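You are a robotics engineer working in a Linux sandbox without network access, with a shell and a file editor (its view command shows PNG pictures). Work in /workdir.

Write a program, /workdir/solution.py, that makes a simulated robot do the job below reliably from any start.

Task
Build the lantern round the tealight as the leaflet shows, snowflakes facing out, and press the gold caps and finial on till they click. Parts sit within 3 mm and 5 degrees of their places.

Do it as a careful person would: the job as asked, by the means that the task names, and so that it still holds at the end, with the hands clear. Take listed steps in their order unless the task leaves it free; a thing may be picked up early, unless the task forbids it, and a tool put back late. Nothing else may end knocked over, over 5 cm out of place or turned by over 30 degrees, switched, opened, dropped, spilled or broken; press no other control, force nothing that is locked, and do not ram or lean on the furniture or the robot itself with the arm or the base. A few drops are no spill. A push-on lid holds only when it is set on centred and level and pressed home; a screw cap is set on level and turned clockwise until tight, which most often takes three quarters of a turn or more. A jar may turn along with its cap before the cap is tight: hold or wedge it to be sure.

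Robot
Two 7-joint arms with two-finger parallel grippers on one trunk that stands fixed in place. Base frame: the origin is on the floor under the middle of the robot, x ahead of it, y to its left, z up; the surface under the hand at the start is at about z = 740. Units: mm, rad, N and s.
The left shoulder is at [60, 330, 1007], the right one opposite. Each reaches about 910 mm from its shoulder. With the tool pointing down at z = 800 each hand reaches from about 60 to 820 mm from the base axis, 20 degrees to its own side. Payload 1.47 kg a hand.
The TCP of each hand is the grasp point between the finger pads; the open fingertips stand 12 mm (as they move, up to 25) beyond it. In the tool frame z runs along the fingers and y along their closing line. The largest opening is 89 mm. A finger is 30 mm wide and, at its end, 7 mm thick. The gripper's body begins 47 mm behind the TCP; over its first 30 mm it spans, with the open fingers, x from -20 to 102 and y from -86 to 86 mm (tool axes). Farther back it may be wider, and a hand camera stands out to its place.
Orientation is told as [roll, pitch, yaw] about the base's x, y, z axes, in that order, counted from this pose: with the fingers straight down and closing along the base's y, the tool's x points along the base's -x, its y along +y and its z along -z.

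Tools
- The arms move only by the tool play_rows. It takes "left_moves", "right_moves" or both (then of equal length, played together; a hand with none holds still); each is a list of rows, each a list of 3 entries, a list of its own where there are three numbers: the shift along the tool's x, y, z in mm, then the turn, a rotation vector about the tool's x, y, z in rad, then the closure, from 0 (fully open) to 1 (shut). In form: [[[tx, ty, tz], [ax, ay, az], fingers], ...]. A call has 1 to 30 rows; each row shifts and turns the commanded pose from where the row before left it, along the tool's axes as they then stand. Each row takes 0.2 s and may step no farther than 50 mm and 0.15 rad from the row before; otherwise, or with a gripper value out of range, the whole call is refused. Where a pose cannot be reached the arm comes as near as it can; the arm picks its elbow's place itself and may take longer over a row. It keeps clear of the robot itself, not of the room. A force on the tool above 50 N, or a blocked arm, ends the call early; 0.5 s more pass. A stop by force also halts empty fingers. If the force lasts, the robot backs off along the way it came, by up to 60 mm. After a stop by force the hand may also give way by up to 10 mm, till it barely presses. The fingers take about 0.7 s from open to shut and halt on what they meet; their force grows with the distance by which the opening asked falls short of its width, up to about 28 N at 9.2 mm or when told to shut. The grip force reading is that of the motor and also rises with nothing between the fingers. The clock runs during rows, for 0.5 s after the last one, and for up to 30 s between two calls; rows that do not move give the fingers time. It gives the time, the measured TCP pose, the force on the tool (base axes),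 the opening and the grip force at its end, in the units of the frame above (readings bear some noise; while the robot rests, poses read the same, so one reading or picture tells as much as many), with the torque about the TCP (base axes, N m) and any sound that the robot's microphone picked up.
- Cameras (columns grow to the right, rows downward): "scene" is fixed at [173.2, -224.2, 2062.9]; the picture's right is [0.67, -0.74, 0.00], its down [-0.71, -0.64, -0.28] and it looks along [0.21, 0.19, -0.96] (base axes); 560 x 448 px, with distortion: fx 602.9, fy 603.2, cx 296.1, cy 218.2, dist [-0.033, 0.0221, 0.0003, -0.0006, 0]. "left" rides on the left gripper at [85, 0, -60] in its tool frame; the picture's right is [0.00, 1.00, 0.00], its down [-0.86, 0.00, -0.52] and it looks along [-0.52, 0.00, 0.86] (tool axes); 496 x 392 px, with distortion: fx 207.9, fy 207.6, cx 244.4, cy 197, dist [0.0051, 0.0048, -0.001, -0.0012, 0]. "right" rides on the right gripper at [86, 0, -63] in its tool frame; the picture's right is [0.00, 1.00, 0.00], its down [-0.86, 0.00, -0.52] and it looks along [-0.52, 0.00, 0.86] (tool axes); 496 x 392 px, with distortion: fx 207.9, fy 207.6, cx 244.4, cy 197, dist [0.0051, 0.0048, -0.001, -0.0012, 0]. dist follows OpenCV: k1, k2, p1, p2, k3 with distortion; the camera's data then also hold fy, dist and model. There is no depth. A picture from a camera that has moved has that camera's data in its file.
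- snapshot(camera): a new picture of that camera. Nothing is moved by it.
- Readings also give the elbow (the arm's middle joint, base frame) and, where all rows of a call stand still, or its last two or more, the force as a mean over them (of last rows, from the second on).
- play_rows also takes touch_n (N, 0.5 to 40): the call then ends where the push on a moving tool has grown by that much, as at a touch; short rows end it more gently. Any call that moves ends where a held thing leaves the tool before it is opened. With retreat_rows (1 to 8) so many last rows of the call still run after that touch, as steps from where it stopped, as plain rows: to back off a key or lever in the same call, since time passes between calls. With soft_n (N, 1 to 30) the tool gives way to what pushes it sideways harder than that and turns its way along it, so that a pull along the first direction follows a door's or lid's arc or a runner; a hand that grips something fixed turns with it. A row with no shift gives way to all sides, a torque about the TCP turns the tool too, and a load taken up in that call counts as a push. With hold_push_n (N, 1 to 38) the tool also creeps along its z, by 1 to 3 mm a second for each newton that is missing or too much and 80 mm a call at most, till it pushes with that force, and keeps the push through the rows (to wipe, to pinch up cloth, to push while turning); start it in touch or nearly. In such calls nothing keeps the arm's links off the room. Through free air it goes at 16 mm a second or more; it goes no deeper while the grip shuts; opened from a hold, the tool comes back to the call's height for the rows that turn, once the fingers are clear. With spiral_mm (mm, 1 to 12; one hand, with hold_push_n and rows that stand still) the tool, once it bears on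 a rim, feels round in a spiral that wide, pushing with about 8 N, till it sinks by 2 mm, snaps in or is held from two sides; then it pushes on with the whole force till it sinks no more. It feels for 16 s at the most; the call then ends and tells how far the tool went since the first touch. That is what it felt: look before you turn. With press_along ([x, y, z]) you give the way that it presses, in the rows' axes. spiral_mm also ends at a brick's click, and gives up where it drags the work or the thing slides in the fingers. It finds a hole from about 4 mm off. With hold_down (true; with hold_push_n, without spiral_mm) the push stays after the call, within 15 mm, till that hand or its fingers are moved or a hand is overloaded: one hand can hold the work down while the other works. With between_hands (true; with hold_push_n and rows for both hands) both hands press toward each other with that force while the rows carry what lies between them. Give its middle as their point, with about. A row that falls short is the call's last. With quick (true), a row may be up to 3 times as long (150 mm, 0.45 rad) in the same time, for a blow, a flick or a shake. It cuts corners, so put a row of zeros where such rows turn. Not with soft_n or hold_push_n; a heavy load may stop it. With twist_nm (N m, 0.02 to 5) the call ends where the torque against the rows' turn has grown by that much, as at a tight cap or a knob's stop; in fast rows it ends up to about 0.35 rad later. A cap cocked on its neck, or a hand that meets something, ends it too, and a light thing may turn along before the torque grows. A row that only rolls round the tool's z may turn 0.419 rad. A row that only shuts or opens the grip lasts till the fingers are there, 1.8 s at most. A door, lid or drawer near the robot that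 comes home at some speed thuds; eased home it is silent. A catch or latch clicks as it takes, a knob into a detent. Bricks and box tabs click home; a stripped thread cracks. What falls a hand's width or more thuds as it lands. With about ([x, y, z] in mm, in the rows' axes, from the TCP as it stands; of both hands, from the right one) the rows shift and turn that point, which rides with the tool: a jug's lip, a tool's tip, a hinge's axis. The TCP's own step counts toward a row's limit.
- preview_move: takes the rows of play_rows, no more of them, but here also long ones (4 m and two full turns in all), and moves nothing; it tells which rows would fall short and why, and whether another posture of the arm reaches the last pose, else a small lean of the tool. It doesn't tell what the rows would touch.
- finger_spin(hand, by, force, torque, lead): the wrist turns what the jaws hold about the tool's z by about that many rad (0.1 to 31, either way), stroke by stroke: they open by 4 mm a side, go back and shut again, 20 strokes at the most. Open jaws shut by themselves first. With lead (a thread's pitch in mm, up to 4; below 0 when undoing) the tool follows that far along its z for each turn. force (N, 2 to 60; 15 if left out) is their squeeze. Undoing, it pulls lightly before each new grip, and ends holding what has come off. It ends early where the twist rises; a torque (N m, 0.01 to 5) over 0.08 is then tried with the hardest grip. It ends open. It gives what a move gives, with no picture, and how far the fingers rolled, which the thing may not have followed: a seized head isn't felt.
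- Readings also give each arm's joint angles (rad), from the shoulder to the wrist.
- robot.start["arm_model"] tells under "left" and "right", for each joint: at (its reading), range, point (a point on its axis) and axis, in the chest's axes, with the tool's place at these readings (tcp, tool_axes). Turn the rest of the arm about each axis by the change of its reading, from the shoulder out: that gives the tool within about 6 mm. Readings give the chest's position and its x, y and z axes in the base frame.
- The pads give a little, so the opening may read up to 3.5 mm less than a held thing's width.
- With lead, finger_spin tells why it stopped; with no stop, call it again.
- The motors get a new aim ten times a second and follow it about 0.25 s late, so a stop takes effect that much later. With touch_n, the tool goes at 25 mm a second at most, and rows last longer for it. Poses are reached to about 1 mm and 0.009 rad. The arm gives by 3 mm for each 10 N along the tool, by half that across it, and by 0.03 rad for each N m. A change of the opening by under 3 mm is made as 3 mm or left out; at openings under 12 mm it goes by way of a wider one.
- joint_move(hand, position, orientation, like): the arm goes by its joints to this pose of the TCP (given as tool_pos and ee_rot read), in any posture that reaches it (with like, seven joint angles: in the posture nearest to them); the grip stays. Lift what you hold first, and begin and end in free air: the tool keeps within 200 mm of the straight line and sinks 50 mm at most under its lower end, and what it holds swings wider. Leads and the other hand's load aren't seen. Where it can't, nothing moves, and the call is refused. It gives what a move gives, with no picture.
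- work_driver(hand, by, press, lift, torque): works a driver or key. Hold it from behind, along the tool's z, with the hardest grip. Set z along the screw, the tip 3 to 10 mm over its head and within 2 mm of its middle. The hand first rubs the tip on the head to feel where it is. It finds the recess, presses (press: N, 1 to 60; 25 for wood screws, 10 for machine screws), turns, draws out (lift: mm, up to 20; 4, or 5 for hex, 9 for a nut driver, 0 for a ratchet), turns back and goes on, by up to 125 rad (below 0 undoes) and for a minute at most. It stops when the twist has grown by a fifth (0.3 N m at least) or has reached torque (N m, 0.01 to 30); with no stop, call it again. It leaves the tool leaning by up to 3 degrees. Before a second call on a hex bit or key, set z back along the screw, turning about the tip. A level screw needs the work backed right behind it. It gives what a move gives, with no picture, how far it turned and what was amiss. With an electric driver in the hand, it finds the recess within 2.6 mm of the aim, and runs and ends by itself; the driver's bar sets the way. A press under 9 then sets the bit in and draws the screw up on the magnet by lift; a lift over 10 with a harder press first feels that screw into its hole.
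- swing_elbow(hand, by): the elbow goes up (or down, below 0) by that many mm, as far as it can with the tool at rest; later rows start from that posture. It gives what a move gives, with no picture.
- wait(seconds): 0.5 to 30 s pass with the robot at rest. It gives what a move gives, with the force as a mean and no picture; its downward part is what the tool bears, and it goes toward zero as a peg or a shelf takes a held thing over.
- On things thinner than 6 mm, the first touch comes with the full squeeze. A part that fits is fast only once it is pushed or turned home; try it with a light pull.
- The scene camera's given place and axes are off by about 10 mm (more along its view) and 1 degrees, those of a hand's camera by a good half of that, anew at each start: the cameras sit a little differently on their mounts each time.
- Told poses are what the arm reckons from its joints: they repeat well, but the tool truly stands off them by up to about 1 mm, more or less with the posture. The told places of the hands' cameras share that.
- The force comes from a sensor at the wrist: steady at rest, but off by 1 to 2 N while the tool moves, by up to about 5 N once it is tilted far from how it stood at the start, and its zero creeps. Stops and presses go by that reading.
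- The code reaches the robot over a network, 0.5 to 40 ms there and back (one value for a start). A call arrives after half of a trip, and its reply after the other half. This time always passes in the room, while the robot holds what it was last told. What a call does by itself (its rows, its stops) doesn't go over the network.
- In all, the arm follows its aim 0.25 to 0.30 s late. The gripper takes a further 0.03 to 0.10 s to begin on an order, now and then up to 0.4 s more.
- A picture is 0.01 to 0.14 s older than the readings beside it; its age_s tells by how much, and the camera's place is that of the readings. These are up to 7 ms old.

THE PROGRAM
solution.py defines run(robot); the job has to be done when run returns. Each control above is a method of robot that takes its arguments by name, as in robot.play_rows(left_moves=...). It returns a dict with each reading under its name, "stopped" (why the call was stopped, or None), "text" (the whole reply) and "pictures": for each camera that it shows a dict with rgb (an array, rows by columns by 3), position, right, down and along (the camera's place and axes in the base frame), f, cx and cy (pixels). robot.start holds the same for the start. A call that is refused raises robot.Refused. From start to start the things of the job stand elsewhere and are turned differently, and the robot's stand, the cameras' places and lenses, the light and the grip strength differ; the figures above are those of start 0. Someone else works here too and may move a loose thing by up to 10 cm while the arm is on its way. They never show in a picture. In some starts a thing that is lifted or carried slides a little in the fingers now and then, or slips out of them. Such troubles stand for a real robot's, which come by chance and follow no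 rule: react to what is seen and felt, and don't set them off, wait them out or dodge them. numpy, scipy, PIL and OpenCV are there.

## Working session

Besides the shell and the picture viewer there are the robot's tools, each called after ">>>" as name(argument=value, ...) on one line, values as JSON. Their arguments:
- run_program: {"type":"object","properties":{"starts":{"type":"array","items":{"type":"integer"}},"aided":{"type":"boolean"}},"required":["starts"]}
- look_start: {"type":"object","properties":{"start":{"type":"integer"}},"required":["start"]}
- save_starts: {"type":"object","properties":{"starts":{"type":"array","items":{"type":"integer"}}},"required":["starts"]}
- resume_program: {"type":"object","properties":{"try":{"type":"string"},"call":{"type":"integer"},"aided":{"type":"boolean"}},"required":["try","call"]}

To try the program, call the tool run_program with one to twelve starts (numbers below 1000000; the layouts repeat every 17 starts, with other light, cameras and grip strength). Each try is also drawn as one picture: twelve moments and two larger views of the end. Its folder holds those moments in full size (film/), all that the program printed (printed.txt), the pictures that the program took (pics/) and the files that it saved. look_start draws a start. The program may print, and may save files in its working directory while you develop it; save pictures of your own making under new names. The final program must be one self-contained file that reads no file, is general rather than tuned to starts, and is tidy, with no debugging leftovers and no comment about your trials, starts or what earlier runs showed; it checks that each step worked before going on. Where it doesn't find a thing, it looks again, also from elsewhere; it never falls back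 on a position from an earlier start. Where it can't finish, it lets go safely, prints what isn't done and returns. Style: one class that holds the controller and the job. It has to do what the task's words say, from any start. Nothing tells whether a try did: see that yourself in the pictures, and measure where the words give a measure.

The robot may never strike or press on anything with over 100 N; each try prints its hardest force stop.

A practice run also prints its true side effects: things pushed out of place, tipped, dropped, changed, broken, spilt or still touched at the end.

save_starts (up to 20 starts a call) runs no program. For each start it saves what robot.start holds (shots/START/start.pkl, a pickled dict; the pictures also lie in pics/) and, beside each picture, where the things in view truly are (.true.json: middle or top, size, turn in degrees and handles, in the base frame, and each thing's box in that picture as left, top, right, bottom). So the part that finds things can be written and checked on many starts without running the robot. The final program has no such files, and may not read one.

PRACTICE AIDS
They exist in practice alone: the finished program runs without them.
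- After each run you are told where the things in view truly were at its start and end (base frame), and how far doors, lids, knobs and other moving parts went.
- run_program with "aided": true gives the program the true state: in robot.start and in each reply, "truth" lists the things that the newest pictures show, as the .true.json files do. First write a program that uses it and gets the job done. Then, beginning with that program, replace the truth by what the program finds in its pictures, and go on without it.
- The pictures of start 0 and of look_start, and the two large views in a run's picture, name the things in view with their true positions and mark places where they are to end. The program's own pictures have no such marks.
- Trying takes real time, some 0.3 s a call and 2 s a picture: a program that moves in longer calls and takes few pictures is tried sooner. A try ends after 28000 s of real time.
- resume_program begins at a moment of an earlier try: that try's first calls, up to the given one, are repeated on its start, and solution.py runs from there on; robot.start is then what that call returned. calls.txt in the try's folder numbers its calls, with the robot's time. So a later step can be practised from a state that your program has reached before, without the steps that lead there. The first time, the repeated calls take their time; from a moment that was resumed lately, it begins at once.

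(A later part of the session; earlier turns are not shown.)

```bash
cd /workdir; cat src/85_skills.py
```

```text
    # ------------------------------------------------------------ taking and setting down

    def sight_part(self, hand, part, shift, turn, enough):
        """Corrects a part's pose by a picture from the hand that goes for it; tells whether it may be there."""
        view, before, fits = self.look(hand), part.pose, []
        for aside, reach in ((0, 5), (0, 2), (1.5, 2), (-1.5, 2)):
            part.pose = pose(aside * view.tool[:3, 1]) @ before
            fits.append((self.refine(part, [view], shift, turn, (reach, min(reach, 3), 2, 2)), part.pose, abs(aside)))
        sights, part.pose, _ = max(fits, key=lambda each: support(each[0]) - each[2] / 25)
        distance = norm(apply(part.pose - before, part.kind.middle))
        self.log("sight", part.kind.name, hand.name, support(sights), len(sights[0].support), distance, sights=sights)
        hidden, share = len(sights[0].support) < 12, support(sights)
        if hidden or share < 0.4:
            part.pose = before
        return hidden or (share > enough and distance < (10 if share > 0.65 else 5))

    def grasp(self, hand, part, hold, width, shift=(2, 2, 0.4), turn=(0.003, 0.003, 0.04), enough=0.45):
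        """Brings the fingers round a part and shuts them; tells whether it was still there to be had.

        Fingers that touch down early take the part as it is, if enough of it is between them.
        """
        self.set_fingers(hand, width + SPARE)
        self.travel(hand, withdrawn(part.kind, part.pose @ inv(hold), BACK))
        if not self.sight_part(hand, part, shift, turn, enough):
            return False
        tool = part.pose @ inv(hold)
        if not self.move(hand, [withdrawn(part.kind, tool, BACK - 8), tool], 5, touch_n=5):
            hold = inv(withdrawn(part.kind, tool, apart(tool, self.tool(hand))[0] + 1.5)) @ part.pose
            self.log("short", (inv(tool) @ self.tool(hand))[:3, 3])
        depth = fingertip(width) - apply(hold, part.kind.shape.points)[:, 2].min()
        if (apart(part.pose @ inv(hold), tool)[0] < np.clip(depth, 0.1, 8) and self.sight_part(
                hand, part, np.multiply(shift, 0.4), np.multiply(turn, 0.4), enough / 2)):
            self.settle(hand, part.pose @ inv(hold), within=0.7)
            if part.kind is PANEL and width > 2:
                hold = up(-self.feel_ground(hand, width)) @ hold
            found = self.set_fingers(hand, 0)
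            self.log("width", found)
            if max(width - 2.5, 0.7) < found < width + 1.5:
                hand.part, hand.hold, hand.width = part, hold, width
                return True
        self.failed_grasps.append(tool)
        self.back_off(hand, part.kind, width)
        return False

    def feel_ground(self, hand, width):
        """Goes so deep that the fingertips will brush the ground as they shut; returns how far it went."""
        start = hand.aim
        self.move(hand, [start @ up(10)], 1, touch_n=3)
        self.move(hand, [self.tool(hand) @ up(fingertip(WIDEST) - fingertip(width) + 0.8)])
        self.log("felt", (inv(start) @ hand.aim)[2, 3])
        return (inv(start) @ hand.aim)[2, 3]

    def back_off(self, hand, kind, width):
        """Opens the fingers and draws them back, or up if they meet something."""
        self.set_fingers(hand, width + SPARE)
        raised = up(2) @ hand.aim
        if not self.move(hand, [withdrawn(kind, raised, distance) for distance in (2, BACK)], 5, touch_n=8):
            self.log("back off stopped", self.reading(hand, "wrist_force"))
            self.move(hand, [up(BACK) @ hand.aim], 5, touch_n=12)

    def release(self, hand):
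        part, hand.part = hand.part, None
        part.pose = self.tool(hand) @ hand.hold
        self.back_off(hand, part.kind, hand.width)

    def pick(self, choice):
        """Takes a part where it rests and lifts it.

        A twisted part wedges in its stand and would lift the mat: the hand gives way to the twist, and pulls gently.
        """
        hand, part = choice.hand, choice.part
        hold = choice.hold @ inv(choice.shift)
        self.make_room(hand, [part.pose @ inv(hold)])
        if not self.grasp(hand, part, hold, choice.width):
            self.lose(part)
            raise Trouble(f"the {part.kind.name} was not where it had been seen")
        hand.hold = hand.hold @ choice.shift
        for _ in range(3):
            moment, place = self.reading(hand, "moment"), pose(hand.aim[:3, 3])
            self.log("lift", moment, self.reading(hand, "wrist_force"))
            if norm(moment) > 0.25:
                self.move(hand, [place @ pose(turn=0.04 * moment) @ inv(place) @ hand.aim] * 2)
            tool = hand.aim
            if self.move(hand, [up(LIFT) @ tool], 3, touch_n=9):
                self.failed_grasps = []
                return
            self.move(hand, [tool], 3)
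        self.failed_grasps += [tool] * 2
        self.release(hand)
        self.lose(part)
        raise Trouble(f"the {part.kind.name} holds fast where it rests")

    def set_down(self, hand, tilts):
        """Sets the held part on a free spot of the mat, tilted by one of these angles; tells whether it could.

        A tilted part is laid with its top toward the robot; it finds its own rest, and has to be looked for.
        """
        part, kind = hand.part, hand.part.kind
        turns = (round_about(12)[:, None, None] @ pitched(tilts)[:, None] @ kind.symmetry).reshape(-1, 4, 4)
        foot = (turns[:, 2, :3] @ kind.shape.points.T).min(1)
        fingers = np.concatenate([hand_boxes(hand.width + more) for more in (3, SPARE)])
        gap = np.maximum(0, foot + 1.2 - lowest((turns @ inv(hand.hold))[:, None] @ fingers))
        cost = gap / 2 + 3 * np.arccos(turns[:, 2, 2].clip(-1, 1)) + 3 * turns[:, 0, 2]
        cost += np.where(gap < 15 * np.any(tilts) + 0.01, self.chance.random(len(gap)), np.inf)
        spots = self.free_spots(part)
        goals = (spots[:, None] @ up(gap - foot) @ turns).reshape(-1, 4, 4)
        best = self.best_goal(hand, goals, LIFT, np.tile(cost, len(spots)))
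        if best is None:
            return False
        tool = goals[best] @ inv(hand.hold)
        self.make_room(hand, [tool])
        self.travel(hand, up(LIFT) @ tool)
        self.measure(hand, [self.look(hand)])
        self.move(hand, [up(10) @ goals[best] @ inv(hand.hold)], 10)
        self.lower(hand, 13, 1, 3)
        self.log("set down", goals[best][:3, 3], goals[best][:3, 2], self.height(hand, goals[best]))
        self.release(hand)
        part.pose = goals[best]
        if part.pose[2, 2] < 0.999:
            self.lose(part)
        return True

    def let_go(self, hand):
        """Leaves whatever the fingers hold on a free spot of the mat; returns that spot."""
        spot = self.free_spots(hand.part)[0]
        self.move(hand, [up(40) @ hand.aim], 8, touch_n=8)
        self.travel(hand, spot @ up(150) @ yawed(np.pi) @ DOWN)
        self.lower(hand, 120, 5, 3)
        self.set_fingers(hand, WIDEST)
        hand.part = None
        self.move(hand, [up(60) @ hand.aim], 8)
        return spot[:3, 3]

    def nudge(self, part):
        """Pushes a part that cannot be taken hold of with shut fingertips; tells whether it could."""
        cost, hand, tool, shift = min(self.pushes(part), key=lambda push: push[0], default=[np.inf] * 4)
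        if np.isfinite(cost):
            self.log("nudge", hand.name, cost, apply(part.pose, part.kind.middle), shift, tool[:3, 2])
            self.set_fingers(hand, 0)
            self.make_room(hand, [tool, pose(shift) @ tool])
            self.travel(hand, tool @ up(-25))
            if self.move(hand, [tool], 4, touch_n=4) and part.kind is PANEL:
                self.lower(hand, 3, 1, 2)
            self.move(hand, [pose(shift) @ hand.aim], 5, touch_n=9)
            self.move(hand, [pose(-5 * unit(shift)) @ hand.aim @ up(-back) for back in (1, 25)], 8)
            part.pose = pose(shift) @ part.pose
        return np.isfinite(cost)

    def fetch(self, kind, seat):
        """Takes a loose part for a seat: one that has fallen first, as it may be in the way."""
        parts = [part for part in self.loose(kind) if kind in (POST, PANEL) and part.pose[2, 2] < 0.99] or self.loose(kind)
        choice = self.choose(parts, seat)
        if not (choice or self.nudge(parts[-1])) and len(parts) < len(self.loose(kind)):
            choice = self.choose(self.loose(kind), seat)
        if not choice:
            self.lose(parts[-1])
            raise Trouble(f"a {kind.name} cannot be taken hold of where it is seen")
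        self.pick(choice)

    def hand_over(self, giver, seat):
        """Passes the held part to the other hand, in a grasp that brings it nearer to its seat.

        A part that is seen to have swung in the fingers stays with the giver, to be planned for anew.
        """
        taker, part, kind = self.other(giver), giver.part, giver.part.kind
        if kind not in PASSABLE:
            return False
        cost = self.onward(part, seat, True)[int(taker is self.hands[1])]
        cost = np.where(self.fit_together(kind, inv(giver.hold), giver.width), cost, np.inf).ravel()
        holds = inv(kind.symmetry[:, None] @ kind.tools).reshape(-1, 4, 4)
        for grasp in cost.argsort()[:min(12, np.isfinite(cost).sum())]:
            place = self.meeting(giver, holds[grasp])
            if place is not None:
                break
        else:
            return False
        self.log("hand over", giver.name, cost[grasp], place[:3, 3], place[:3, 2])
        tool = place @ inv(giver.hold)
        self.make_room(giver, [tool])
        self.travel(giver, tool)
        self.measure(giver, self.views_of_load(giver, [tool], apply(place, kind.middle), kind is PANEL))
        part.pose = self.tool(giver) @ giver.hold
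        if apart(place, part.pose)[1] > 0.2:
            return True
        if not self.grasp(taker, part, holds[grasp], kind.widths[0], 1.5, 0.015, 0.25):
            raise Trouble(f"the {taker.name} hand missed the {kind.name}")
        self.release(giver)
        return True

    # ------------------------------------------------------------ building

    def observe(self, hand, tools, target):
        """Sets the other hand where it sees a point from the side while this one works there."""
        watcher = self.other(hand)
        joints = postures(hand.arm, np.array(tools))[0]
        busy = arm_boxes(hand.arm, joints, self.carried(hand)).reshape(-1, 4, 4)
        covers = box_planes(np.concatenate([self.things(), self.body(hand, load=False)]))
        spots, joints, cost = self.viewpoints(watcher, target, (230, 300), (-1.1, -0.75, 0.75, 1.1))
        eyes = (spots @ inv(watcher.camera.pose))[:, :3, 3]
        across = abs(unit(eyes - target) @ hand.aim[:3, 1])
        cost = (cost / 3 - 4 * np.minimum(across, 0.8) + norm(eyes - target, axis=1) / 150
                + abs(joints - self.reading(watcher, "joint angles")).sum(1) / 12)
        clear = clearance(arm_boxes(watcher.arm, joints, self.carried(watcher)), busy, 40) > 35
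        order = [i for i in cost.argsort()
                 if clear[i] and across[i] > 0.35 and not blocked(target[None], eyes[i], covers)[0]]
        for i in order[:4]:
            with suppress(Trouble):
                self.travel(watcher, spots[i])
                return True
        self.make_room(hand, tools)
        return False

    def views_of_load(self, hand, tools, target, watched):
        """Pictures of a held part by its own hand and, if it is to be watched, by the other."""
        watching = watched and self.observe(hand, tools, target)
        return [self.look(each) for each in [hand] + [self.other(hand)] * watching]

    def fit_lantern(self, views, chains):
        """Fits the base and what sits on it to the views, from poses round about if need be.

        Returns the base's pose and its support; the lantern as it is known follows that pose.
        """
        def trial(start, reaches):
            base.prior = start
            for each in sum(chains, [base]):
                each.pose = each.prior
            fit(sights, reaches)
            return support(sights), base.pose

        for again in (True, True, True, False):
            base, sights = link(EYE, (1.5, 1.5, 0.6), (0.002, 0.002, 0.01)), []
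            for view, chain in zip(views, chains):
                sights.append(self.sight(view, BASE.rods, chain + [base], [self.base]))
                sights += [self.sight(view, part.kind.shape, chain + [base, link(part.seat)], [part])
                           for part in self.parts if part.seat is not None and part.kind is not PANEL]
            share, found = trial(self.base.pose, (5, 3, 2, 2))
            self.log("lantern", share, (found - self.base.pose)[:3, 3], round(turn_of(inv(self.base.pose) @ found)[2] * 1000), sights=sights if share < 0.7 else None)
            if share > 0.68 or not again:
                break
            starts = [self.base.pose @ pose((x, y, 0), (0, 0, yaw))
                      for x, y, yaw in product((0, 6, -6), (0, 6, -6), (0, 0.1, -0.1))]
            better, other = max((trial(start, (9, 6, 4, 3, 2)) for start in starts), key=lambda each: each[0])
            if better < share + 0.04:
                share, found = trial(found, (3, 2))
                break
            self.follow(other)
        if share > 0.55:
            self.follow(found)
        return found, share

    def measure(self, hand, views, final=True, placing=False):
        """Fits the lantern and the held part to the views; returns the base's pose as this hand has it."""
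        kind, tool = hand.part.kind, self.tool(hand)
        chains = [[hand.camera, link(inv(tool))] if view.hand is hand else world_chain(view, 1.0) for view in views]
        base, standing = self.fit_lantern(views, chains) if placing else (None, 0)
        if placing and final and standing < (0.15 if kind is FINIAL else 0.3):
            raise Trouble("the lantern is not where it stood")
        pads = up(fingertip(hand.width) - 8) @ pitched(np.arctan2(-tool[2, 0], -tool[2, 2]))
        sights = [self.sight(view, kind.shape, [link(chained(chain) @ tool)], [hand.part])
                  for view, chain in zip(views, chains)]

        def trial(hold, shift, turn, reaches):
            grip = [link(pads, (shift, 0.3, shift), (0.005, turn, 0.005)), link(inv(pads) @ hold)]
            for sight in sights:
                sight.chain[1:] = grip
            fit(sights, reaches)
            slid, turned = apart(pads, chained(grip) @ inv(hand.hold) @ pads)
            doubt = 0.07 * np.tanh(slid / 2.5) + 0.1 * np.tanh(turned / 0.05)
            return Record(share=support(sights), merit=support(sights) - doubt, hold=chained(grip))

        trials = [trial(pads @ pose((x, 0, z), (0, turn, 0)) @ inv(pads) @ hand.hold, 1.8, 0.01 + abs(turn) / 3, (5, 3))
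                  for x, z, turn in product([0] + both(4, 8), (0, 4, 8, 12, 17), [0] + both(0.08, 0.22))
                  if turn == 0 or abs(x) + z < 9]
        if kind in (POST, PANEL) and max(each.share for each in trials) < kind.seen + 0.1:
< truncated lines 276-278 >
...turn in product(pivots, pitched(both(0.4, 0.6, 0.8, 1.0, 1.25, 1.5)))]
        trials = [trial(each.hold, 0.7, 0.015, (3, 2, 2)) for each in sorted(trials, key=lambda each: -each.merit)[:3]]
        best = max([trial(hand.hold, 0.5, 0.01, (5, 3, 2, 2))] + trials, key=lambda each: each.merit)
        change = inv(pads) @ best.hold @ inv(hand.hold) @ pads  #dev
        first = trial(hand.hold, 0.5, 0.01, (5, 3, 2, 2)).share; trial(best.hold, 0.005, 0.0001, (2,))  #dev
        self.log("measure", len(views), first, best.share, "SLID" * int(norm(change[:3, 3]) > 2.5), "grip", change[::2, 3], round(turn_of(change)[1] * 1000), sights=sights)
        moved = norm(apply(best.hold, kind.shape.points) - apply(hand.hold, kind.shape.points), axis=1).max()
        sure = moved < 2.5 and best.share > kind.seen - 0.1
        if sure or final:
            hand.hold = best.hold
        return Record(base=base, sure=sure and standing > 0.6)

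    def lower(self, hand, depth, stride, push):
        """Goes straight down till the hand pushes that hard; tells whether it went all the way."""
        return self.move(hand, [up(-depth) @ hand.aim], stride, touch_n=push)

    def height(self, hand, goal):
        """How far the held part is over its goal."""
        return (self.tool(hand) @ hand.hold - goal)[2, 3]

    def enter(self, hand, goal, patient):
        """Feels for the way in, always at the likeliest spot that no touch has ruled out."""
        kind, rim = hand.part.kind, 0
        spots = np.array(list(product(np.arange(-4, 4.1, 0.5), np.arange(-4, 4.1, 0.5), [0])))
        chance = np.exp(-norm(spots, axis=1) ** 2 / 3)
        fits = norm(spots[:, None] - spots, axis=2) < kind.play
        for attempt in range(8 if patient else 3):
            mouth = pose(spots[(fits @ chance).argmax()] + (0, 0, kind.entry + rim + 2.5)) @ goal @ inv(hand.hold)
            self.move(hand, [up(0.5 if attempt else HOVER - 3) @ mouth], 8)
            if attempt or self.move(hand, [mouth], 2.5, touch_n=3.5):
                self.settle(hand, mouth, hand.hold[:3, 3])
                self.lower(hand, min(kind.entry, 7) + rim + 2.5, 1, 3.5)
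            offset = (self.tool(hand) @ hand.hold - goal)[:3, 3] - (0, 0, kind.entry)
            self.log("entered", offset, self.reading(hand, "wrist_force"))
            if offset[2] < -3:
                return True
            chance[norm((spots - offset)[:, :2], axis=1) < kind.play] *= 0.15
            rim = max(0, offset[2])
            self.move(hand, [up(3) @ hand.aim])
            if rim > 2.5 and not patient:
                break
        return False

    def slide_home(self, hand, goal):
        """Slides a part that has found its way in down to its seat; tells whether it got there.

        A panel may have slid along the fingers unseen, and so arrives early.
        """
        for push in (4, 9):
            if self.height(hand, goal) > 12:
                self.lower(hand, self.height(hand, goal) - 5, 5, push + 3)
            if self.height(hand, goal) < 18:
                self.lower(hand, max(self.height(hand, goal), 0) + 3, 1, push)
            self.log("seated", self.height(hand, goal), self.reading(hand, "wrist_force"), (self.tool(hand) @ hand.hold - goal)[:2, 3])
            if self.height(hand, goal) < 2.8:
                return True
        return self.height(hand, goal) < 16 and hand.part.kind in (POST, PANEL)

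    def press(self, hand, forces, clicks):
        """Presses straight down, harder step by step, till there are more clicks than these."""
        def push(force):
            self.move(hand, [hand.aim] * 5, hold_push_n=force, press_along=(-hand.aim[2, :3]).tolist())
            hand.aim = self.tool(hand)
            self.log("press", force, hand.aim[2, 3], self.reading(hand, "wrist_force"), self.state.get("heard"))

        for force in forces:
            if self.clicks == clicks:
                push(force)
        push(1.5)

    def press_home(self, part, clicks):
        """Presses a cap or the finial from above with shut fingertips, till there are more clicks than these."""
        kind = part.kind
        tools = np.concatenate([part.pose @ kind.symmetry @ press.tool for press in kind.presses])
        cost = np.array([self.rate(hand, part, tools, 0, 12) for hand in self.hands])
        cost += 2 * np.repeat([press.cost for press in kind.presses], len(kind.symmetry))
        for _ in range(2):
            if self.clicks > clicks or not np.isfinite(cost.min()):
                return
            which, best = np.unravel_index(cost.argmin(), cost.shape)
            hand, tool = self.hands[which], tools[best]
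            self.log("press home", hand.name, cost.min(), tool[:3, 2])
            cost[which, apart(tool, tools)[1] < 0.6] += 3
            self.set_fingers(hand, 0)
            self.make_room(hand, [tool])
            self.travel(hand, up(12) @ tool)
            self.settle(hand, up(12) @ tool)
            if not self.lower(hand, 16, 2, 3):
                self.press(hand, (15, 22, 29, 34, 38, 38), clicks)
            self.move(hand, [up(15) @ hand.aim], 5)

    def place(self, hand, seat):
        """Brings the held part down on its seat and lets go of it.

        The other hand looks on if the part's own hand is not sure of it; that sees a panel only edge on.
        """
        part, kind, clicks = hand.part, hand.part.kind, self.clicks
        for watched in (kind is PANEL, True):
            home = self.base.pose @ seat @ inv(hand.hold)
            hover = up(kind.entry + HOVER) @ home
            tools = [hover, home, withdrawn(kind, home, BACK)]
            self.make_room(hand, tools)
            self.travel(hand, hover)
            foot = apply(self.base.pose @ seat, (0, 0, kind.entry + HOVER))
            seen = self.measure(hand, self.views_of_load(hand, tools, foot, watched), watched, True)
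            goal = seen.base @ seat
            if (seen.sure or watched) and self.best_goal(hand, up([1.5]) @ goal, kind.entry) is not None:
                if self.enter(hand, goal, watched):
                    break
        else:
            raise Trouble(f"the {kind.name} does not find its way in")
        if kind in (CAP, FINIAL):
            self.press(hand, (8, 15), clicks)
        elif not self.slide_home(hand, goal):
            self.move(hand, [up(kind.entry + HOVER - self.height(hand, goal)) @ hand.aim], 8)
            raise Trouble(f"the {kind.name} does not go home")
        self.release(hand)
        if kind in (CAP, FINIAL) and self.clicks == clicks:
            part.pose = goal
            self.press_home(part, clicks)
            if self.clicks == clicks:
                self.lose(part)
                raise Trouble(f"the {kind.name} does not click")
        part.seat, part.pose = seat, self.base.pose @ seat

    def follow(self, base):
        """Moves the lantern, as it is known, level to where its base was seen."""
        shift = (base - self.base.pose)[:3, 3] * (1, 1, 0)
        moved = pose(shift) @ self.base.pose @ yawed(turn_of(inv(self.base.pose) @ base)[2])
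        for part in self.parts:
            if part.seat is not None:
                part.pose = moved @ part.seat

    def filled(self, kind, seat):
        return any(part.kind is kind and part.seat is not None and norm((part.seat - seat)[:3, 3]) < 5
                   for part in self.parts)

    def advance(self, kind, seat):
        """Takes the next step toward getting a part of this kind onto a seat."""
        hand = next((hand for hand in self.hands if hand.part), None)
        if hand:
            best = self.best_goal(hand, self.base.pose @ seat @ kind.symmetry, kind.entry + HOVER)
            if best is not None:
                hand.hold = hand.hold @ inv(kind.symmetry[best])
                self.place(hand, seat)
            elif not ((kind is not PANEL and self.set_down(hand, [0])) or self.hand_over(hand, seat)
                      or self.set_down(hand, np.radians([15, 30, 90, 105]))):
                raise Trouble(f"the {kind.name} cannot be set down as it is held")
        elif self.loose(kind) and self.last_seen is None:
            self.fetch(kind, seat)
        else:
            self.search(kind)
            if not (self.loose(kind) or self.filled(kind, seat)):
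                raise Trouble(f"no {kind.name} is to be found")

    def install(self, kind, seat):
        """Gets a part of this kind onto a seat, going on from whatever each step has left."""
        troubles = []
        for _ in range(40):
            if self.filled(kind, seat):
                return
            try:
                self.advance(kind, seat)
            except Trouble as trouble:
                self.log("TROUBLE", trouble)
                troubles.append(str(trouble).split(":")[0])
                if troubles.count(troubles[-1]) > (2 if "stopped" in troubles[-1] else 4):
                    raise
        raise Trouble(f"the {kind.name} cannot be brought to its place")

    def pull_base(self):
        """Slides the base a little nearer, by a rod, if it stands far out or has a part close behind it."""
        base, middle = self.base, self.base.pose[:3, 3]
        behind = pose(middle) @ box((40, 170), 110, 40)
        if middle[0] < FAR and not within(np.array([part.pose[:3, 3] for part in self.parts]), [behind]).any():
            return
        shifts = pose(np.outer(np.arange(12, 39, 2), (-1, 0, 0)))
        swept = (shifts @ pose(middle) @ box((-100, 0), 66, (2, 30)))[:, None]
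        shifts = shifts[clearance(swept, self.things([base])) > 0]
        places = base.pose @ BASE.symmetry
        cost = np.array([self.rate_grasps(hand, base, places, 0) + BASE.costs[:, None] for hand in self.hands])
        cost += 2 * abs((places @ BASE.tools[:, None])[..., 1, 1]) + (places @ BASE.tools[:, None])[..., 0, 3] / 100
        which, grasp, place = np.unravel_index(cost.argmin(), cost.shape)
        hand, hold = self.hands[which], inv(BASE.symmetry[place] @ BASE.tools[grasp])
        if len(shifts) and np.isfinite(cost.min()):
            self.make_room(hand, shifts @ base.pose @ inv(hold))
            level = base.pose
            if self.grasp(hand, base, hold, BASE.widths[grasp]):
                self.move(hand, [shifts[-1] @ hand.aim], 3, touch_n=15)
                self.release(hand)
            base.pose, moved = level, base.pose
            self.follow(moved)
            self.view_lantern()

    def twist(self, hand, post):
        """By how much a hand's camera sees a post turned on its rod; the post's pose follows."""
        view, square, fits = self.look(hand), self.base.pose @ post.seat, []
        for start in square @ yawed([0] + both(0.1)):
            post.pose = start
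            fits.append((support(self.refine(post, [view], (1, 1, 0.4), (0.004, 0.004, 0.06), (3, 2, 2, 2))), post.pose))
        share, post.pose = max(fits, key=lambda each: each[0])
        self.log("twist", hand.name, square[:3, 3], share, [(round(float(s), 2), round(float(np.degrees(turn_of(inv(square) @ p)[2])), 1)) for s, p in fits])
        return turn_of(inv(square) @ post.pose)[2]

    def square_up(self, post):
        """Turns a post back by its outer ribs if the panels have twisted it on its rod."""
        tools = np.concatenate([post.pose @ round_about(4) @ rib.tool for rib in POST.ribs])
        cost = np.array([self.rate(hand, post, tools, 18, 0) for hand in self.hands])
        cost += np.repeat([rib.cost for rib in POST.ribs], 4)
        which, best = np.unravel_index(cost.argmin(), cost.shape)
        hand, hold = self.hands[which], inv(tools[best]) @ post.pose
        self.log("square", hand.name, cost.min(), tools[best][:3, 2], tools[best][:3, 0])
        for _ in range(3 * np.isfinite(cost.min())):
            self.make_room(hand, [tools[best]])
            self.set_fingers(hand, 18 + SPARE)
            self.travel(hand, tools[best] @ up(-25))
            if abs(self.twist(hand, post)) < 0.035:
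                break
            if self.grasp(hand, post, hold, 18, (1, 1, 0.4)):
                hand.part = None
                twist = turn_of(inv(self.base.pose @ post.seat) @ self.tool(hand) @ hold)[2]
                self.move(hand, [hand.aim @ hold @ yawed(-twist) @ inv(hold)] * 2)
                self.log("turned", float(np.degrees(twist)), self.reading(hand, "wrist_force"))
                self.back_off(hand, POST, 18)

    def view_lantern(self):
        """Looks at the lantern from all round to find afresh where it stands; returns the pictures."""
        views = self.look_closer(apply(self.base.pose, (0, 0, 70)), (230, 270))
        if not views or self.fit_lantern(views, [world_chain(view) for view in views])[1] < 0.5:
            raise Trouble("the lantern is not where it stood")
        return views

    def inspect(self, kind):
        """Checks by sight that the parts of a kind sit on their seats, and forgets those that do not."""
        views = self.view_lantern()
        for part in [part for part in self.parts if part.kind is kind and part.seat is not None]:
            known = self.parts
            self.parts = [other for other in known if other is not part]
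            if self.at_seat(kind, part.seat, views, 0.45):
                self.parts = known
            else:
                self.last_seen = apply(part.pose, kind.middle)

    def build(self):
        self.pull_base()
        for kind, seats in STEPS:
            for _ in range(3):
                if all(self.filled(kind, seat) for seat in seats):
                    break
                for seat in sorted(seats, key=lambda seat: -(self.base.pose @ seat)[0, 3]):
                    self.install(kind, seat)
                self.inspect(kind)
            if not all(self.filled(kind, seat) for seat in seats):
                raise Trouble(f"a {kind.name} does not stay on its seat")
            for post in [part for part in self.parts if part.kind is POST and kind is PANEL]:
                with suppress(Trouble):
                    self.square_up(post)
                post.pose = self.base.pose @ post.seat

    def stand_clear(self):
        """Sets down what is still held, and takes both hands away."""
        for hand in self.hands:
            with suppress(Trouble):
                if hand.part and not (self.set_down(hand, [0]) or self.set_down(hand, np.radians([15, 90, 180]))):
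                    self.let_go(hand)
        for hand in self.hands:
            with suppress(Trouble):
                self.park(hand)

    def run(self):
        try:
            self.take_stock(self.calibrate())
            self.build()
            print("The lantern is built.")
        except (Trouble, self.robot.Refused) as trouble:
            left = [kind.name for kind, seats in STEPS for seat in seats if not self.filled(kind, seat)]
            print(f"Not finished: {trouble}. Not in place: {', '.join(left)}.")
        self.stand_clear()
```

```bash
cd /workdir; cat src/40_shapes.py src/80_planning.py
```

```text
# ---------------------------------------------------------------- the parts

def lathe(profile, sides=24, at=(0, 0)):
    """Corners of a round solid, or with four sides a square one, from (half width, z) pairs."""
    angles = (np.arange(sides) + 0.5) * 2 * np.pi / sides
    ring = np.c_[np.cos(angles), np.sin(angles)] / np.cos(np.pi / sides) ** (1 if sides == 4 else 0.7)
    return np.array([(*(half * spoke + at), z) for half, z in profile for spoke in ring])


def corners(block):
    return apply(block, np.array(list(product((-1.0, 1.0), repeat=3))))


def make_shape(solids, marks=(), spacing=4.0):
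    """Points along the edges of convex solids, and along loops drawn on faces that look up."""
    edges, planes, faces = [], [], []
    for points in solids:
        hull = ConvexHull(points)
        planes.append(np.unique(hull.equations.round(5), axis=0))
        faces.append(np.concatenate([points[hull.simplices], hull.equations[:, None, :3]], 1))
        for face, (ends, neighbours) in enumerate(zip(hull.simplices, hull.neighbors)):
            for corner, other in enumerate(neighbours):
                normals = hull.equations[[face, other], :3]
                if face < other and normals[0] @ normals[1] < 0.9999:
                    edges.append((*points[np.delete(ends, corner)], normals))
    for loop in marks:
        edges += [(a, b, np.array([(0, 0, 1.0), (0, 0, -1.0)]))
                  for a, b in zip(loop, np.roll(loop, 1, 0))]
    samples = []
    for a, b, normals in edges:
        count = max(1, round(norm(b - a) / spacing))
        samples += [(a + (b - a) * (i + 0.5) / count, unit(b - a), *normals) for i in range(count)]
    samples = np.array(samples)
    return Record(points=samples[:, 0], along=samples[:, 1], normals=samples[:, 2:], planes=planes,
                  crease=(samples[:, 2] * samples[:, 3]).sum(1) < 0.75, faces=np.concatenate(faces))


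def surface(kind, count, chance):
    """Points spread over the outside of a part, and the normals there."""
    faces = kind.shape.faces
    areas = norm(np.cross(faces[:, 1] - faces[:, 0], faces[:, 2] - faces[:, 0]), axis=1)
    faces = chance.choice(faces, 10 * count, p=areas / areas.sum())
    points, normals = (chance.dirichlet((1, 1, 1), len(faces))[..., None] * faces[:, :3]).sum(1), faces[:, 3]
    bare = within(points, grown(kind.boxes, 2))
    for planes in kind.shape.planes:
        bare &= ((points + 0.1 * normals) @ planes[:, :3].T + planes[:, 3] > 0).any(1)
    return points[bare][:count], normals[bare][:count]


def make_grasps(width, spots, tilts, depths, sideways=(0,), flips=(0,), extra=0.0, frame=EYE):
    """Tool poses in a part's frame that pinch a spot along y (the part's, or that of a frame in it).

    The tool leans by a tilt (degrees) from straight down; the spot lies a depth behind the
    fingertips and so far sideways on the pads.
    """
    grasps = []
    for spot, tilt, depth, side, flip in product(spots, tilts, depths, sideways, flips):
        tool = (frame @ pose(spot) @ pitched(np.radians(tilt)) @ DOWN
                @ yawed(flip * np.pi) @ pose((-side, 0, depth - fingertip(width))))
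        cost = extra + abs(tilt) / 30 + abs(side) / 8 + abs(spot[0]) / 30 + (max(depths) - depth) ** 1.5 / 5
        grasps.append(Record(tool=tool, width=width, cost=cost))
    return grasps


def endwise(length, depths):
    """Grasps of a round part by its two ends."""
    return make_grasps(length, [(0, 0, 0)], [0], depths, [0] + both(5, 10), (0, 1), 2,
                       up(length / 2) @ pose(turn=(np.pi / 2, 0, 0)))


def edgewise():
    """Grasps of a flat-lying panel by its long edges, from either face; leaning pads use their lower corners."""
    return [make_grasps(80, [(0, 0, 0)], [tilt], [-1.5], [13 * np.sign(tilt) * (2 * flip - 1)], [flip],
                        5 + height / 20, up(height) @ pose(turn=(side, 0, 0)) @ yawed(np.pi / 2))[0]
            for side, height, tilt, flip in product(both(np.pi / 2), (50, 68, 86), [0] + both(15, 30), (0, 1))]


def withdrawn(kind, tools, distance):
    """Tool poses that far out on the way to a part: straight above a small one, else back along the fingers."""
    return up(distance) @ tools if kind.radius < 30 else tools @ up(-distance)


def probes(colours, inside, outside=(), turns=1):
    """Points that show one of the colours if a part is there, and points that should not."""
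    result = []
    for points, weight in ((inside, 1.0), (outside, -0.8)):
        points = [apply(turn, np.array(point, float)) for point in points for turn in round_about(turns)]
        result += [(colours, point, weight / len(points)) for point in points]
    return result


def either_way_up(height, turns):
    """The symmetries of a part that looks the same upside down and after that many even turns."""
    return np.concatenate([round_about(turns), up(height) @ pitched(np.pi) @ round_about(turns)])


def lying(middle, height, tilt=90, headings=12):
    """Poses of a part on its side, with a point of its axis that high over the origin."""
    return up(height) @ round_about(headings) @ pitched(np.radians(tilt)) @ up(-middle)


def both(*sizes):
    return [sign * size for size in sizes for sign in (1, -1)]


def make_kinds():
    """The kit. A part's frame has its origin in the middle of its foot and z up.

    entry: how far above its seat a part first meets what guides it; play: how far it may
    be off to the side there.
    """
    rods = list(product((46, -46), repeat=2))
    anyhow = pose(turn=Rotation.create_group("I").as_rotvec())
    rib = np.vstack([lathe([(3.75, 6), (3.75, 94)], 4, (5.25, 5.25)), lathe([(3, 0), (3, 100)], 4, (6, 6))])
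    face, beside = (list(product((-32, 0, 32), y, (24, 48, 80))) for y in ([0], [-14, 14]))
    mat = Record(name="mat", shape=make_shape([corners(box(*MAT_HALF, (0, MAT_THICKNESS)))], [], 15),
                 boxes=[box(*MAT_HALF, (0, MAT_THICKNESS))])
    base = Record(
        name="base", colours=[WOOD], symmetry=round_about(4), rests=round_about(36)[:9],
        probes=probes([WOOD], [(54, 54, 16), (54, 0, 16), (34, 0, 16), (8, 8, 16)],
                      [(72, y, 16) for y in (-45, 0, 45)], 4),
        shape=make_shape([lathe([(61.5, 0), (61.5, 16)], 4)],
                         [lathe([(20, 22)]), lathe([(24, 22)])], 6),
        rods=make_shape([lathe([(2.5, 16), (2.5, 128), (1.3, 132)], 4, at) for at in rods], [], 4),
        boxes=[box(62, 62, (0, 16)), box(24, 24, (16, 22))]
        + [pose((x, y, 0)) @ box(2.5, 2.5, (16, 132)) for x, y in rods],
        grasps=make_grasps(5, [(x, 46, 112) for x in both(46)], [0] + both(15), [14], flips=(0, 1)))
    tealight = Record(
        name="tealight", colours=[LIGHT], symmetry=round_about(24), entry=6, play=0.9, seen=0.5, rests=EYE[None],
        probes=probes([LIGHT], [(13, 0, 16)], [(29, 0, 16)], 8) + probes([GOLD, WOOD], [(0, 0, 24)]),
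        shape=make_shape([lathe([(19, 0), (19, 16)], 48)]),
        boxes=[box(19, 19, (0, 16)), box(4, 4, (16, 34))], lookalikes=pitched([0, np.pi / 2]),
        grasps=make_grasps(38, [(0, 0, 12.5)], [0] + both(8, 16), [4.5, 3], [0] + both(6))
        + make_grasps(38, [(0, 0, 9)], both(30, 45, 60, 90, 120, 150) + [180], [7, 4], [0] + both(8), extra=3))
    post = Record(
        name="post", colours=[GREY, LIGHT], symmetry=either_way_up(100, 4), entry=116, play=1.5, seen=0.65, rests=round_about(12)[:3],
        probes=probes([GREY], [(5, 5, z) for z in (16, 48, 80)], [(20, 0, z) for z in (16, 48, 80)], 4),
        shape=make_shape([apply(turn, rib) for turn in round_about(4)] + [corners(box(4.5, 4.5, (0, 100)))],
                         [lathe([(2.9, z)], 4) for z in (0, 100)], 4),
        boxes=[box(9, 9, (0, 100))], stand=[box(2.5, 2.5, (0, 20))],
        lookalikes=round_about(16)[:4], ribs=make_grasps(18, [(0, 0, 100)], [0] + both(10, 20), [10], both(19)),
        grasps=make_grasps(18, [(0, 0, 86)], [0] + both(15, 30, 45), [14])
        + make_grasps(18, [(0, 0, 80)], both(60, 75, 90), [12, 6])
        + make_grasps(18, [(0, 0, z) for z in (12, 30, 55, 88)], both(45, 70, 90), [6], extra=2)
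        + make_grasps(18, [(0, 0, z) for z in (12, 50, 88)], (75, 62), [4.5], [8], extra=2)
        + make_grasps(18, [(0, 0, z) for z in (12, 50, 88)], (-75, -62, -48, -32), [4.5], [-8], extra=2))
    panel = Record(
        name="panel", colours=[GREEN, GREY, LIGHT], symmetry=either_way_up(100, 1), entry=100, play=1.5, seen=0.6, rests=round_about(36)[:18],
        probes=probes([GREEN, GREY], face, beside) + probes([GREEN], face, beside),
        shape=make_shape([corners(box(40, 1, (0, 100)))], [], 5),
        boxes=[box(40, 1, (0, 100))], stand=[box(30, 9.5, (0, 15))], lookalikes=pitched([0, np.pi / 2]), face=np.array(face, float),
        grasps=make_grasps(2, [(x, 0, 88) for x in [0] + both(14, 28)],
                           [0] + both(12, 24, 36, 48, 60, 75), [12], flips=(0, 1))
        + make_grasps(2, [(28, 0, z) for z in (12, 50, 88)], (60, 90, 120), [12], flips=(0, 1)) + edgewise())
    frame = Record(
        name="crown frame", colours=[WOOD], symmetry=either_way_up(6, 4), entry=16, play=1.8, seen=0.65, rests=up(8) @ round_about(36)[:9],
        probes=probes([WOOD], [(52, y, 6) for y in (-30, 0, 30)] + [(54, 54, 6), (39, 0, 6)],
                      [(20, 20, 6), (20, 0, 6), (68, 40, 6), (68, -40, 6)], 4),
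        shape=make_shape([lathe([(59, 0), (59, 6)], 4)],
                         [lathe([(33, 6)], 4)] + [lathe([(3.3, 6)], 4, at) for at in rods], 6),
        boxes=round_about(4) @ box(59, (33, 59), (0, 6)), stand=round_about(4) @ box(50, (42, 50), (-8, 0)),
        lookalikes=round_about(24)[:6],
        grasps=make_grasps(26, [(0, 46, 3)], [0] + both(10), [8, 2.2, 1.2], flips=(0, 1)))
    cap = Record(
        name="cap", colours=[GOLD], symmetry=round_about(24), entry=10, play=2, seen=0.6,
        rests=[EYE, up(16) @ pitched(np.pi), *lying(8, 8), *lying(8, 8.1, 113)],
        probes=probes([GOLD], [(3, 0, 4)], [(22, 0, 4)], 8),
        shape=make_shape([lathe([(8, 0), (8, 10), (5.4, 16)])], [lathe([(3.7, 0)], 12)], 2.5),
        boxes=[box(8, 8, (0, 16))], lookalikes=anyhow,
        grasps=make_grasps(16, [(0, 0, 8)], [0] + both(7, 15, 23, 30), [5.5, 3.5, 1.5], [0] + both(3, 5, 7, 9, 11))
        + make_grasps(16, [(0, 0, 8)], both(45, 60, 75, 90, 105, 120, 150) + [180], [5.5, 4, 1.5], [0] + both(5, 10))
        + make_grasps(16, [(0, 0, 10)], [0] + both(7), [1], [0] + both(5, 10), extra=8) + endwise(16, [5.5, 3, 1.5]),
        presses=make_grasps(0, [(0, 0, 16)], [0], [0]) + make_grasps(0, [(0, 0, 16)], [10, 20, 30], [0], [-11])
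        + make_grasps(0, [(0, 0, 16)], [-10, -20, -30], [0], [11]))
    roof = Record(
        name="roof", colours=[GREEN], symmetry=round_about(4), entry=6, play=2, seen=0.55, rests=round_about(24)[:6],
        probes=probes([GREEN], [(31, 31, 8), (25, 0, 16), (5, 0, 40)],
                      [(46, 20, 8), (46, -20, 8), (32, 0, 40)], 4),
        shape=make_shape([lathe([(37, 6), (37, 8.5), (12, 30)], 4), lathe([(11, 30), (11, 46)]),
                          lathe([(30.5, 0), (32.5, 6)], 4)]),
        boxes=[box(37, 37, (0, 12)), box(28, 28, (12, 20)), box(18, 18, (20, 28)),
               box(11, 11, (28, 46)), box(2.5, 2.5, (46, 53))], lookalikes=anyhow,
        grasps=make_grasps(22, [(0, 0, 39)], [0] + both(10, 20), [7, 4.5], [0] + both(6))
        + make_grasps(22, [(0, 0, 42)], both(45, 70), [5], [0] + both(8), extra=3)
        + make_grasps(74, [(0, 0, 7)], both(60, 90, 125) + [180], [9], extra=5))
    finial = Record(
        name="finial", colours=[GOLD], symmetry=round_about(24), entry=7, play=1.5, seen=0.5,
        rests=[EYE, *lying(11, 9.9), *lying(11, 9.5, 108)],
        shape=make_shape([lathe([(9.8, 0), (10.1, 9), (9.2, 15), (1.9, 28)])], [], 2.5),
        boxes=[box(10, 10, (0, 16)), box(6, 6, (16, 28))], lookalikes=anyhow,
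        grasps=make_grasps(20, [(0, 0, 9)], [0] + both(15, 30, 45, 60, 70, 80, 90, 100, 110, 125), [7, 5, 2.5],
                           [0] + both(5, 9)) + endwise(28, [5.5, 3.5]),
        presses=make_grasps(0, [(0, 0, 28)], [0] + both(6, 12, 18, 25), [0]))
    kinds = mat, base, tealight, post, panel, frame, cap, roof, finial
    for kind in kinds:
        kind.boxes = np.array(kind.boxes)
        kind.middle = (kind.shape.points.min(0) + kind.shape.points.max(0)) / 2
        kind.radius = norm(kind.shape.points - kind.middle, axis=1).max()
    for kind in kinds[1:]:
        kind.grasps = [grasp for grasp in kind.grasps if clearance(
            (grasp.tool @ hand_boxes(grasp.width + 3))[None], kind.boxes, 1)[0] > 0.5]
        kind.tools = np.array([grasp.tool for grasp in kind.grasps])
        kind.costs = np.array([grasp.cost for grasp in kind.grasps])
        kind.widths = np.array([grasp.width for grasp in kind.grasps])
    return kinds


MAT, BASE, TEALIGHT, POST, PANEL, FRAME, CAP, ROOF, FINIAL = make_kinds()

# The leaflet's steps: a kind of part and its seats in the base's frame.
STEPS = [(TEALIGHT, [up(16)]),
         (POST, round_about(4) @ pose((46, 46, 16))),
         (PANEL, round_about(4) @ pose((0, 46, 16))),
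         (FRAME, [up(116)]),
         (CAP, round_about(4) @ pose((46, 46, 122))),
         (ROOF, [up(116)]),
         (FINIAL, [up(162)])]
SEATS = {kind.name: seats for kind, seats in STEPS}
PASSABLE = POST, PANEL, ROOF                # large enough to go from hand to hand


    # ------------------------------------------------------------ choosing grasps

    def rate(self, hand, part, tools, width, rise):
        """Costs of tool poses on a part, for coming along the fingers and for lifting it so high."""
        fixed = np.concatenate([self.things([part]), grown(self.other(hand).parked, 25)])
        cost = np.zeros(len(tools))
        closed, opened = (hand_boxes(width and min(width + more, WIDEST)) for more in (3, SPARE))
        near = np.minimum(8, lowest(tools[:, None] @ closed[[1, 6, -1]]) - self.mat.pose[2, 3])
        live = np.flatnonzero(near > 1.1)
        for boxes, lift, back in ([(closed[[2, 7]], 0, 0)] + [(opened, 0, back) for back in np.linspace(0, BACK, 5)]
                                  + [(closed, lift, 0) for lift in np.linspace(0, rise, int(rise / 15) + 2)]):
            moved = up(lift) @ withdrawn(part.kind, tools, back)
            near[live] = np.minimum(near[live], clearance(moved[live, None] @ boxes, fixed, 8))
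            live = live[near[live] > 1.1]
            if len(boxes) > 2 and (lift, back) in ((0, 0), (0, BACK), (rise, 0)):
                joints, strain = postures(hand.arm, moved[live])
                cost[live] += strain / 2 + abs(joints - self.reading(hand, "joint angles")).sum(1) / 40
                live = live[np.isfinite(strain)]
        result = np.full(len(tools), np.inf)
        result[live] = cost[live] + (8 - near[live]) / 5
        return result

    def rate_grasps(self, hand, part, places, rise):
        """Costs of each of a part's grasps at each of these poses of it."""
        kind = part.kind
        tools = places @ kind.tools[:, None]
        cost = np.zeros(tools.shape[:2])
        for width in np.unique(kind.widths):
            alike = np.broadcast_to(kind.widths[:, None] == width, cost.shape)
            cost[alike] = self.rate(hand, part, tools[alike], width, rise)
        return cost

    def blind(self, hand, part, tools):
        """At which of these tool poses something hides a part from the camera of the coming hand."""
        eyes = (withdrawn(part.kind, tools, BACK) @ inv(hand.camera.pose))[:, :3, 3]
        spots = (tools @ up(15))[:, :3, 3]
        lines = beam(eyes, spots + 0.12 * (eyes - spots), 6)
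        return clearance(lines[:, None], self.things([part], furniture=False), 1) < 0

    def best_goal(self, hand, goals, rise, extra=0.0):
        """Which of these poses the held part is best brought to; None if to none of them."""
        cost = extra + self.rate(hand, hand.part, goals @ inv(hand.hold), hand.width, rise)
        return cost.argmin() if np.isfinite(cost).any() else None

    def free_spots(self, part):
        """Free places on the mat that both arms reach well, the best first."""
        spots = apply(self.mat.pose, np.array(list(product(
            np.arange(-130, 131, 20), np.arange(-300, 301, 20), [MAT_THICKNESS]))))
        room = clearance((pose(spots) @ box(1, 1, (1, 60)))[:, None], self.things([part], furniture=False), 90)
        cost, chosen = norm(spots[:, :2] - (430, 0), axis=1) / 5 - room, []
        for _ in range(3):
            chosen.append(spots[cost.argmin()])
            cost[norm(spots - chosen[-1], axis=1) < 70] = np.inf
        return pose(chosen)

    def fit_together(self, kind, tool, width):
        """For each of a part's symmetries, which grasps leave room for a hand that has it by this tool pose."""
        other = np.concatenate([tool @ up(-back) @ hand_boxes(min(width + SPARE, WIDEST)) for back in (0, 25)])
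        tools = kind.symmetry[:, None] @ kind.tools
        fits = np.tile(kind.widths == kind.widths[0], (len(tools), 1))
        for back in (0, 25):
            fits[fits] = clearance((tools[fits] @ up(-back))[:, None] @ hand_boxes(kind.widths[0] + SPARE), other, 4) > 3
        return fits

    def onward(self, part, seat, detours):
        """For each hand and grasp, the cost of getting a part from there to its seat."""
        kind = part.kind
        goals = self.base.pose @ seat @ kind.symmetry
        cost = np.array([self.rate_grasps(hand, part, goals, kind.entry + HOVER).min(1) for hand in self.hands])
        if detours and kind is not PANEL:
            upright = self.free_spots(part)[0] @ round_about(8) @ kind.rests[0]
            staged = np.array([self.rate_grasps(hand, part, upright, LIFT).min(1) for hand in self.hands])
            cost = np.minimum(cost, np.minimum(8 + staged, 30))
        if detours and kind in PASSABLE:
            if kind.name not in self.pairs:
                self.pairs[kind.name] = [self.fit_together(kind, grasp.tool, grasp.width).any(0) for grasp in kind.grasps]
            for _ in range(3):
                passed = np.where(self.pairs[kind.name], (cost + kind.costs)[::-1, None], np.inf)
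                cost = np.minimum(cost, 9 + passed.min(2))
        return cost + kind.costs

    def choose(self, parts, seat):
        """The best hand, part and grasp for a seat, or None.

        Where no plain grasp leads straight there, detours count too, and fingers that come a
        little askew: the part lines up with them as they shut. In a stand it can only lean, on its foot.
        """
        kind = parts[0].kind
        pivots, skew = (kind.tools @ up(fingertip(kind.widths) - 7))[:, None, None], 0.06
        if kind in (POST, PANEL) and any(part.pose[2, 2] > 0.99 for part in parts):
            pivots[:], skew = EYE, 0.02
        for detours in (False, True):
            skews = np.array([0] + both(skew, 2 * skew) * detours)
            shifts = kind.symmetry[:, None] @ pivots @ pose(turn=np.outer(skews, (1, 0, 0))) @ inv(pivots)
            shifts = shifts.reshape(len(pivots), -1, 4, 4)
            onward, choices = self.onward(parts[0], seat, detours), []
            for hand, part in product(self.hands, parts):
                cost = (self.rate_grasps(hand, part, part.pose @ shifts, LIFT)
                        + np.tile(40 * abs(skews), len(kind.symmetry)) + onward[int(hand is self.hands[1]), :, None])
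                cost[np.outer(kind.widths, np.tile(abs(skews), len(kind.symmetry))) > 3.5] = np.inf
                possible = np.isfinite(cost)
                tools = (part.pose @ shifts @ kind.tools[:, None])[possible]
                cost[possible] += 4 * self.blind(hand, part, tools)
                for failed in self.failed_grasps if len(tools) else ():
                    distance, angle = apart(failed, tools)
                    cost[possible] += 6 * np.exp(-distance / 30 - angle / 0.5)
                grasp, shift = np.unravel_index(cost.argmin(), cost.shape)
                choices.append(Record(cost=cost[grasp, shift], hand=hand, part=part, shift=shifts[grasp, shift],
                                      hold=inv(kind.tools[grasp]), width=kind.widths[grasp]))
            choice = min(choices, key=lambda choice: choice.cost)
            if choice.cost < (np.inf if detours else 12):
                self.log("choice", kind.name, choice.hand.name, choice.cost, choice.part.pose[:3, 3], "z", (choice.part.pose @ choice.shift @ inv(choice.hold))[:3, 2], "detour" * detours)
                return choice
        return None

    def slide(self, part, way):
        """How far a part is best pushed in a direction, and how much that gains in room and in being within grasp."""
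        kind, steps = part.kind, np.arange(0, 131, 10)
        others = np.concatenate([self.things([part], furniture=False), self.clutter])
        others = others[len(self.holders) * (kind is ROOF):]
        places = pose(np.outer(steps, way)) @ part.pose
        slid = up(1) @ places[:, None] @ kind.boxes
        gaps = clearance(slid, np.concatenate([others, self.mat.pose @ MAT.boxes]))
        inset = (MAT_HALF - abs((inv(self.mat.pose) @ places @ pose(kind.middle))[:, :2, 3])).min(1)
        safe = (inset > min(30, inset[0] - 12)) | (way[0] > -0.1 and inset[0] < 0)
        count = np.cumprod(safe & (gaps > min(gaps[0], 0) - 8)).sum()
        gain = (clearance(slid, others, 30 + kind.radius) - steps * (0.1 + 0.1 * way[0]))[:count]
        alike = kind.symmetry[::len(kind.symmetry) // 12 + 1]
        for at in range(2, count, 2):
            if any(np.isfinite(self.rate_grasps(hand, part, places[at] @ alike, 0)).any() for hand in self.hands):
                gain[at:at + 2] += 25
        return steps[gain.argmax()], gain.max()

    def pushes(self, part):
        """Ways to push a part to where it has more room: a cost, the shut fingers' start, and their shift."""
        middle, points = apply(part.pose, part.kind.middle), apply(part.pose, part.kind.shape.points)
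        leans = pose(turn=[(0, 0, 0)] + [turn[:3, 0] * lean for turn in round_about(4) for lean in (0.3, 0.6, 0.9)])
        turns = (leans[:, None] @ round_about(4) @ DOWN @ up(-fingertip(0))).reshape(-1, 4, 4)
        shut = hand_boxes(0)
        turns = up(-lowest(turns[:, None] @ shut[[1, 2, 6, 7]])) @ turns
        for heading in round_about(16):
            way, side = heading[:3, 0], heading[:3, 1]
            length, gain = self.slide(part, way)
            across = (points - middle) @ side
            for share, gap in product([0] + both(0.7) * int(across.max() > 25), (22, 13)) if length else ():
                aside = share * across.max()
                behind = min(points[abs(across - aside) < 12], key=lambda point: point @ way)
                spot = middle + side * aside + way * ((behind - middle) @ way - gap)
                spot[2] = max(behind[2] - 7, self.ground(spot) + 1.5)
                tools, shift = pose(spot) @ heading @ turns, way * (max(12, length * (1 - abs(share))) + gap - 7)
                coming = np.concatenate([tools[:, None] @ up(-back) @ shut for back in (0, 20, 40)], 1)
                tools = tools[clearance(coming, part.pose @ part.kind.boxes) > 2]
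                tools = tools[clearance(tools[:, None] @ shut, self.things([part], furniture=False), 2) > 1]
                for hand in self.hands if len(tools) else ():
                    line = pose(np.linspace(0 * shift, shift, 8))[:, None] @ tools
                    cost = self.rate(hand, part, line.reshape(-1, 4, 4), 0, 15).reshape(8, -1).max(0)
                    cost += 3 * (1 + tools[:, 2, 2]) + abs(tools[:, :3, 0] @ way) + 6 * abs(share) - (gain + gap) / 6
                    yield cost.min() + self.chance.random(), hand, tools[cost.argmin()], shift

    def meeting(self, giver, hold):
        """A pose of the held part, low over a free spot, at which the other hand can take it in that hold."""
        taker = self.other(giver)
        fingers = [inv(giver.hold)[:3, 2], inv(hold)[:3, 2]][::1 if giver is self.hands[0] else -1]
        above, left = -unit(fingers[0] + fingers[1]), unit(fingers[1] - fingers[0])
        level = pose(turn=Rotation.from_matrix([np.cross(left, above), left, above]).as_rotvec())
        places = np.array([spot @ pose((40, 0, height)) @ yawed(yaw) @ pitched(pitch) @ pose(turn=(roll, 0, 0))
                           for spot, height, yaw, pitch, roll in product(
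                               self.free_spots(giver.part), (120, 170, 230, 300),
                               [0] + both(0.5, 1), (-1, -0.5, 0), [0] + both(0.4))])
        cost, bodies = places[:, 2, 3] / 50, []
        places = places @ level @ pose(-giver.part.kind.middle)
        for hand, held in ((giver, giver.hold), (taker, hold)):
            cost += postures(hand.arm, places @ inv(held) @ up(-BACK))[1]
            joints, strain = postures(hand.arm, places @ inv(held))
            bodies.append(arm_boxes(hand.arm, joints, self.carried(hand)))
            cost += strain + abs(joints - self.reading(hand, "joint angles")).sum(1) / 10
            cost += np.where(clearance(bodies[-1], self.things(), 30) > 25, 0, np.inf)
        for first, second in (bodies, bodies[::-1]):
            cost += np.where(clearance(first[:, -2:], second, 40) > 35, 0, np.inf)
        return places[cost.argmin()] if np.isfinite(cost).any() else None
```

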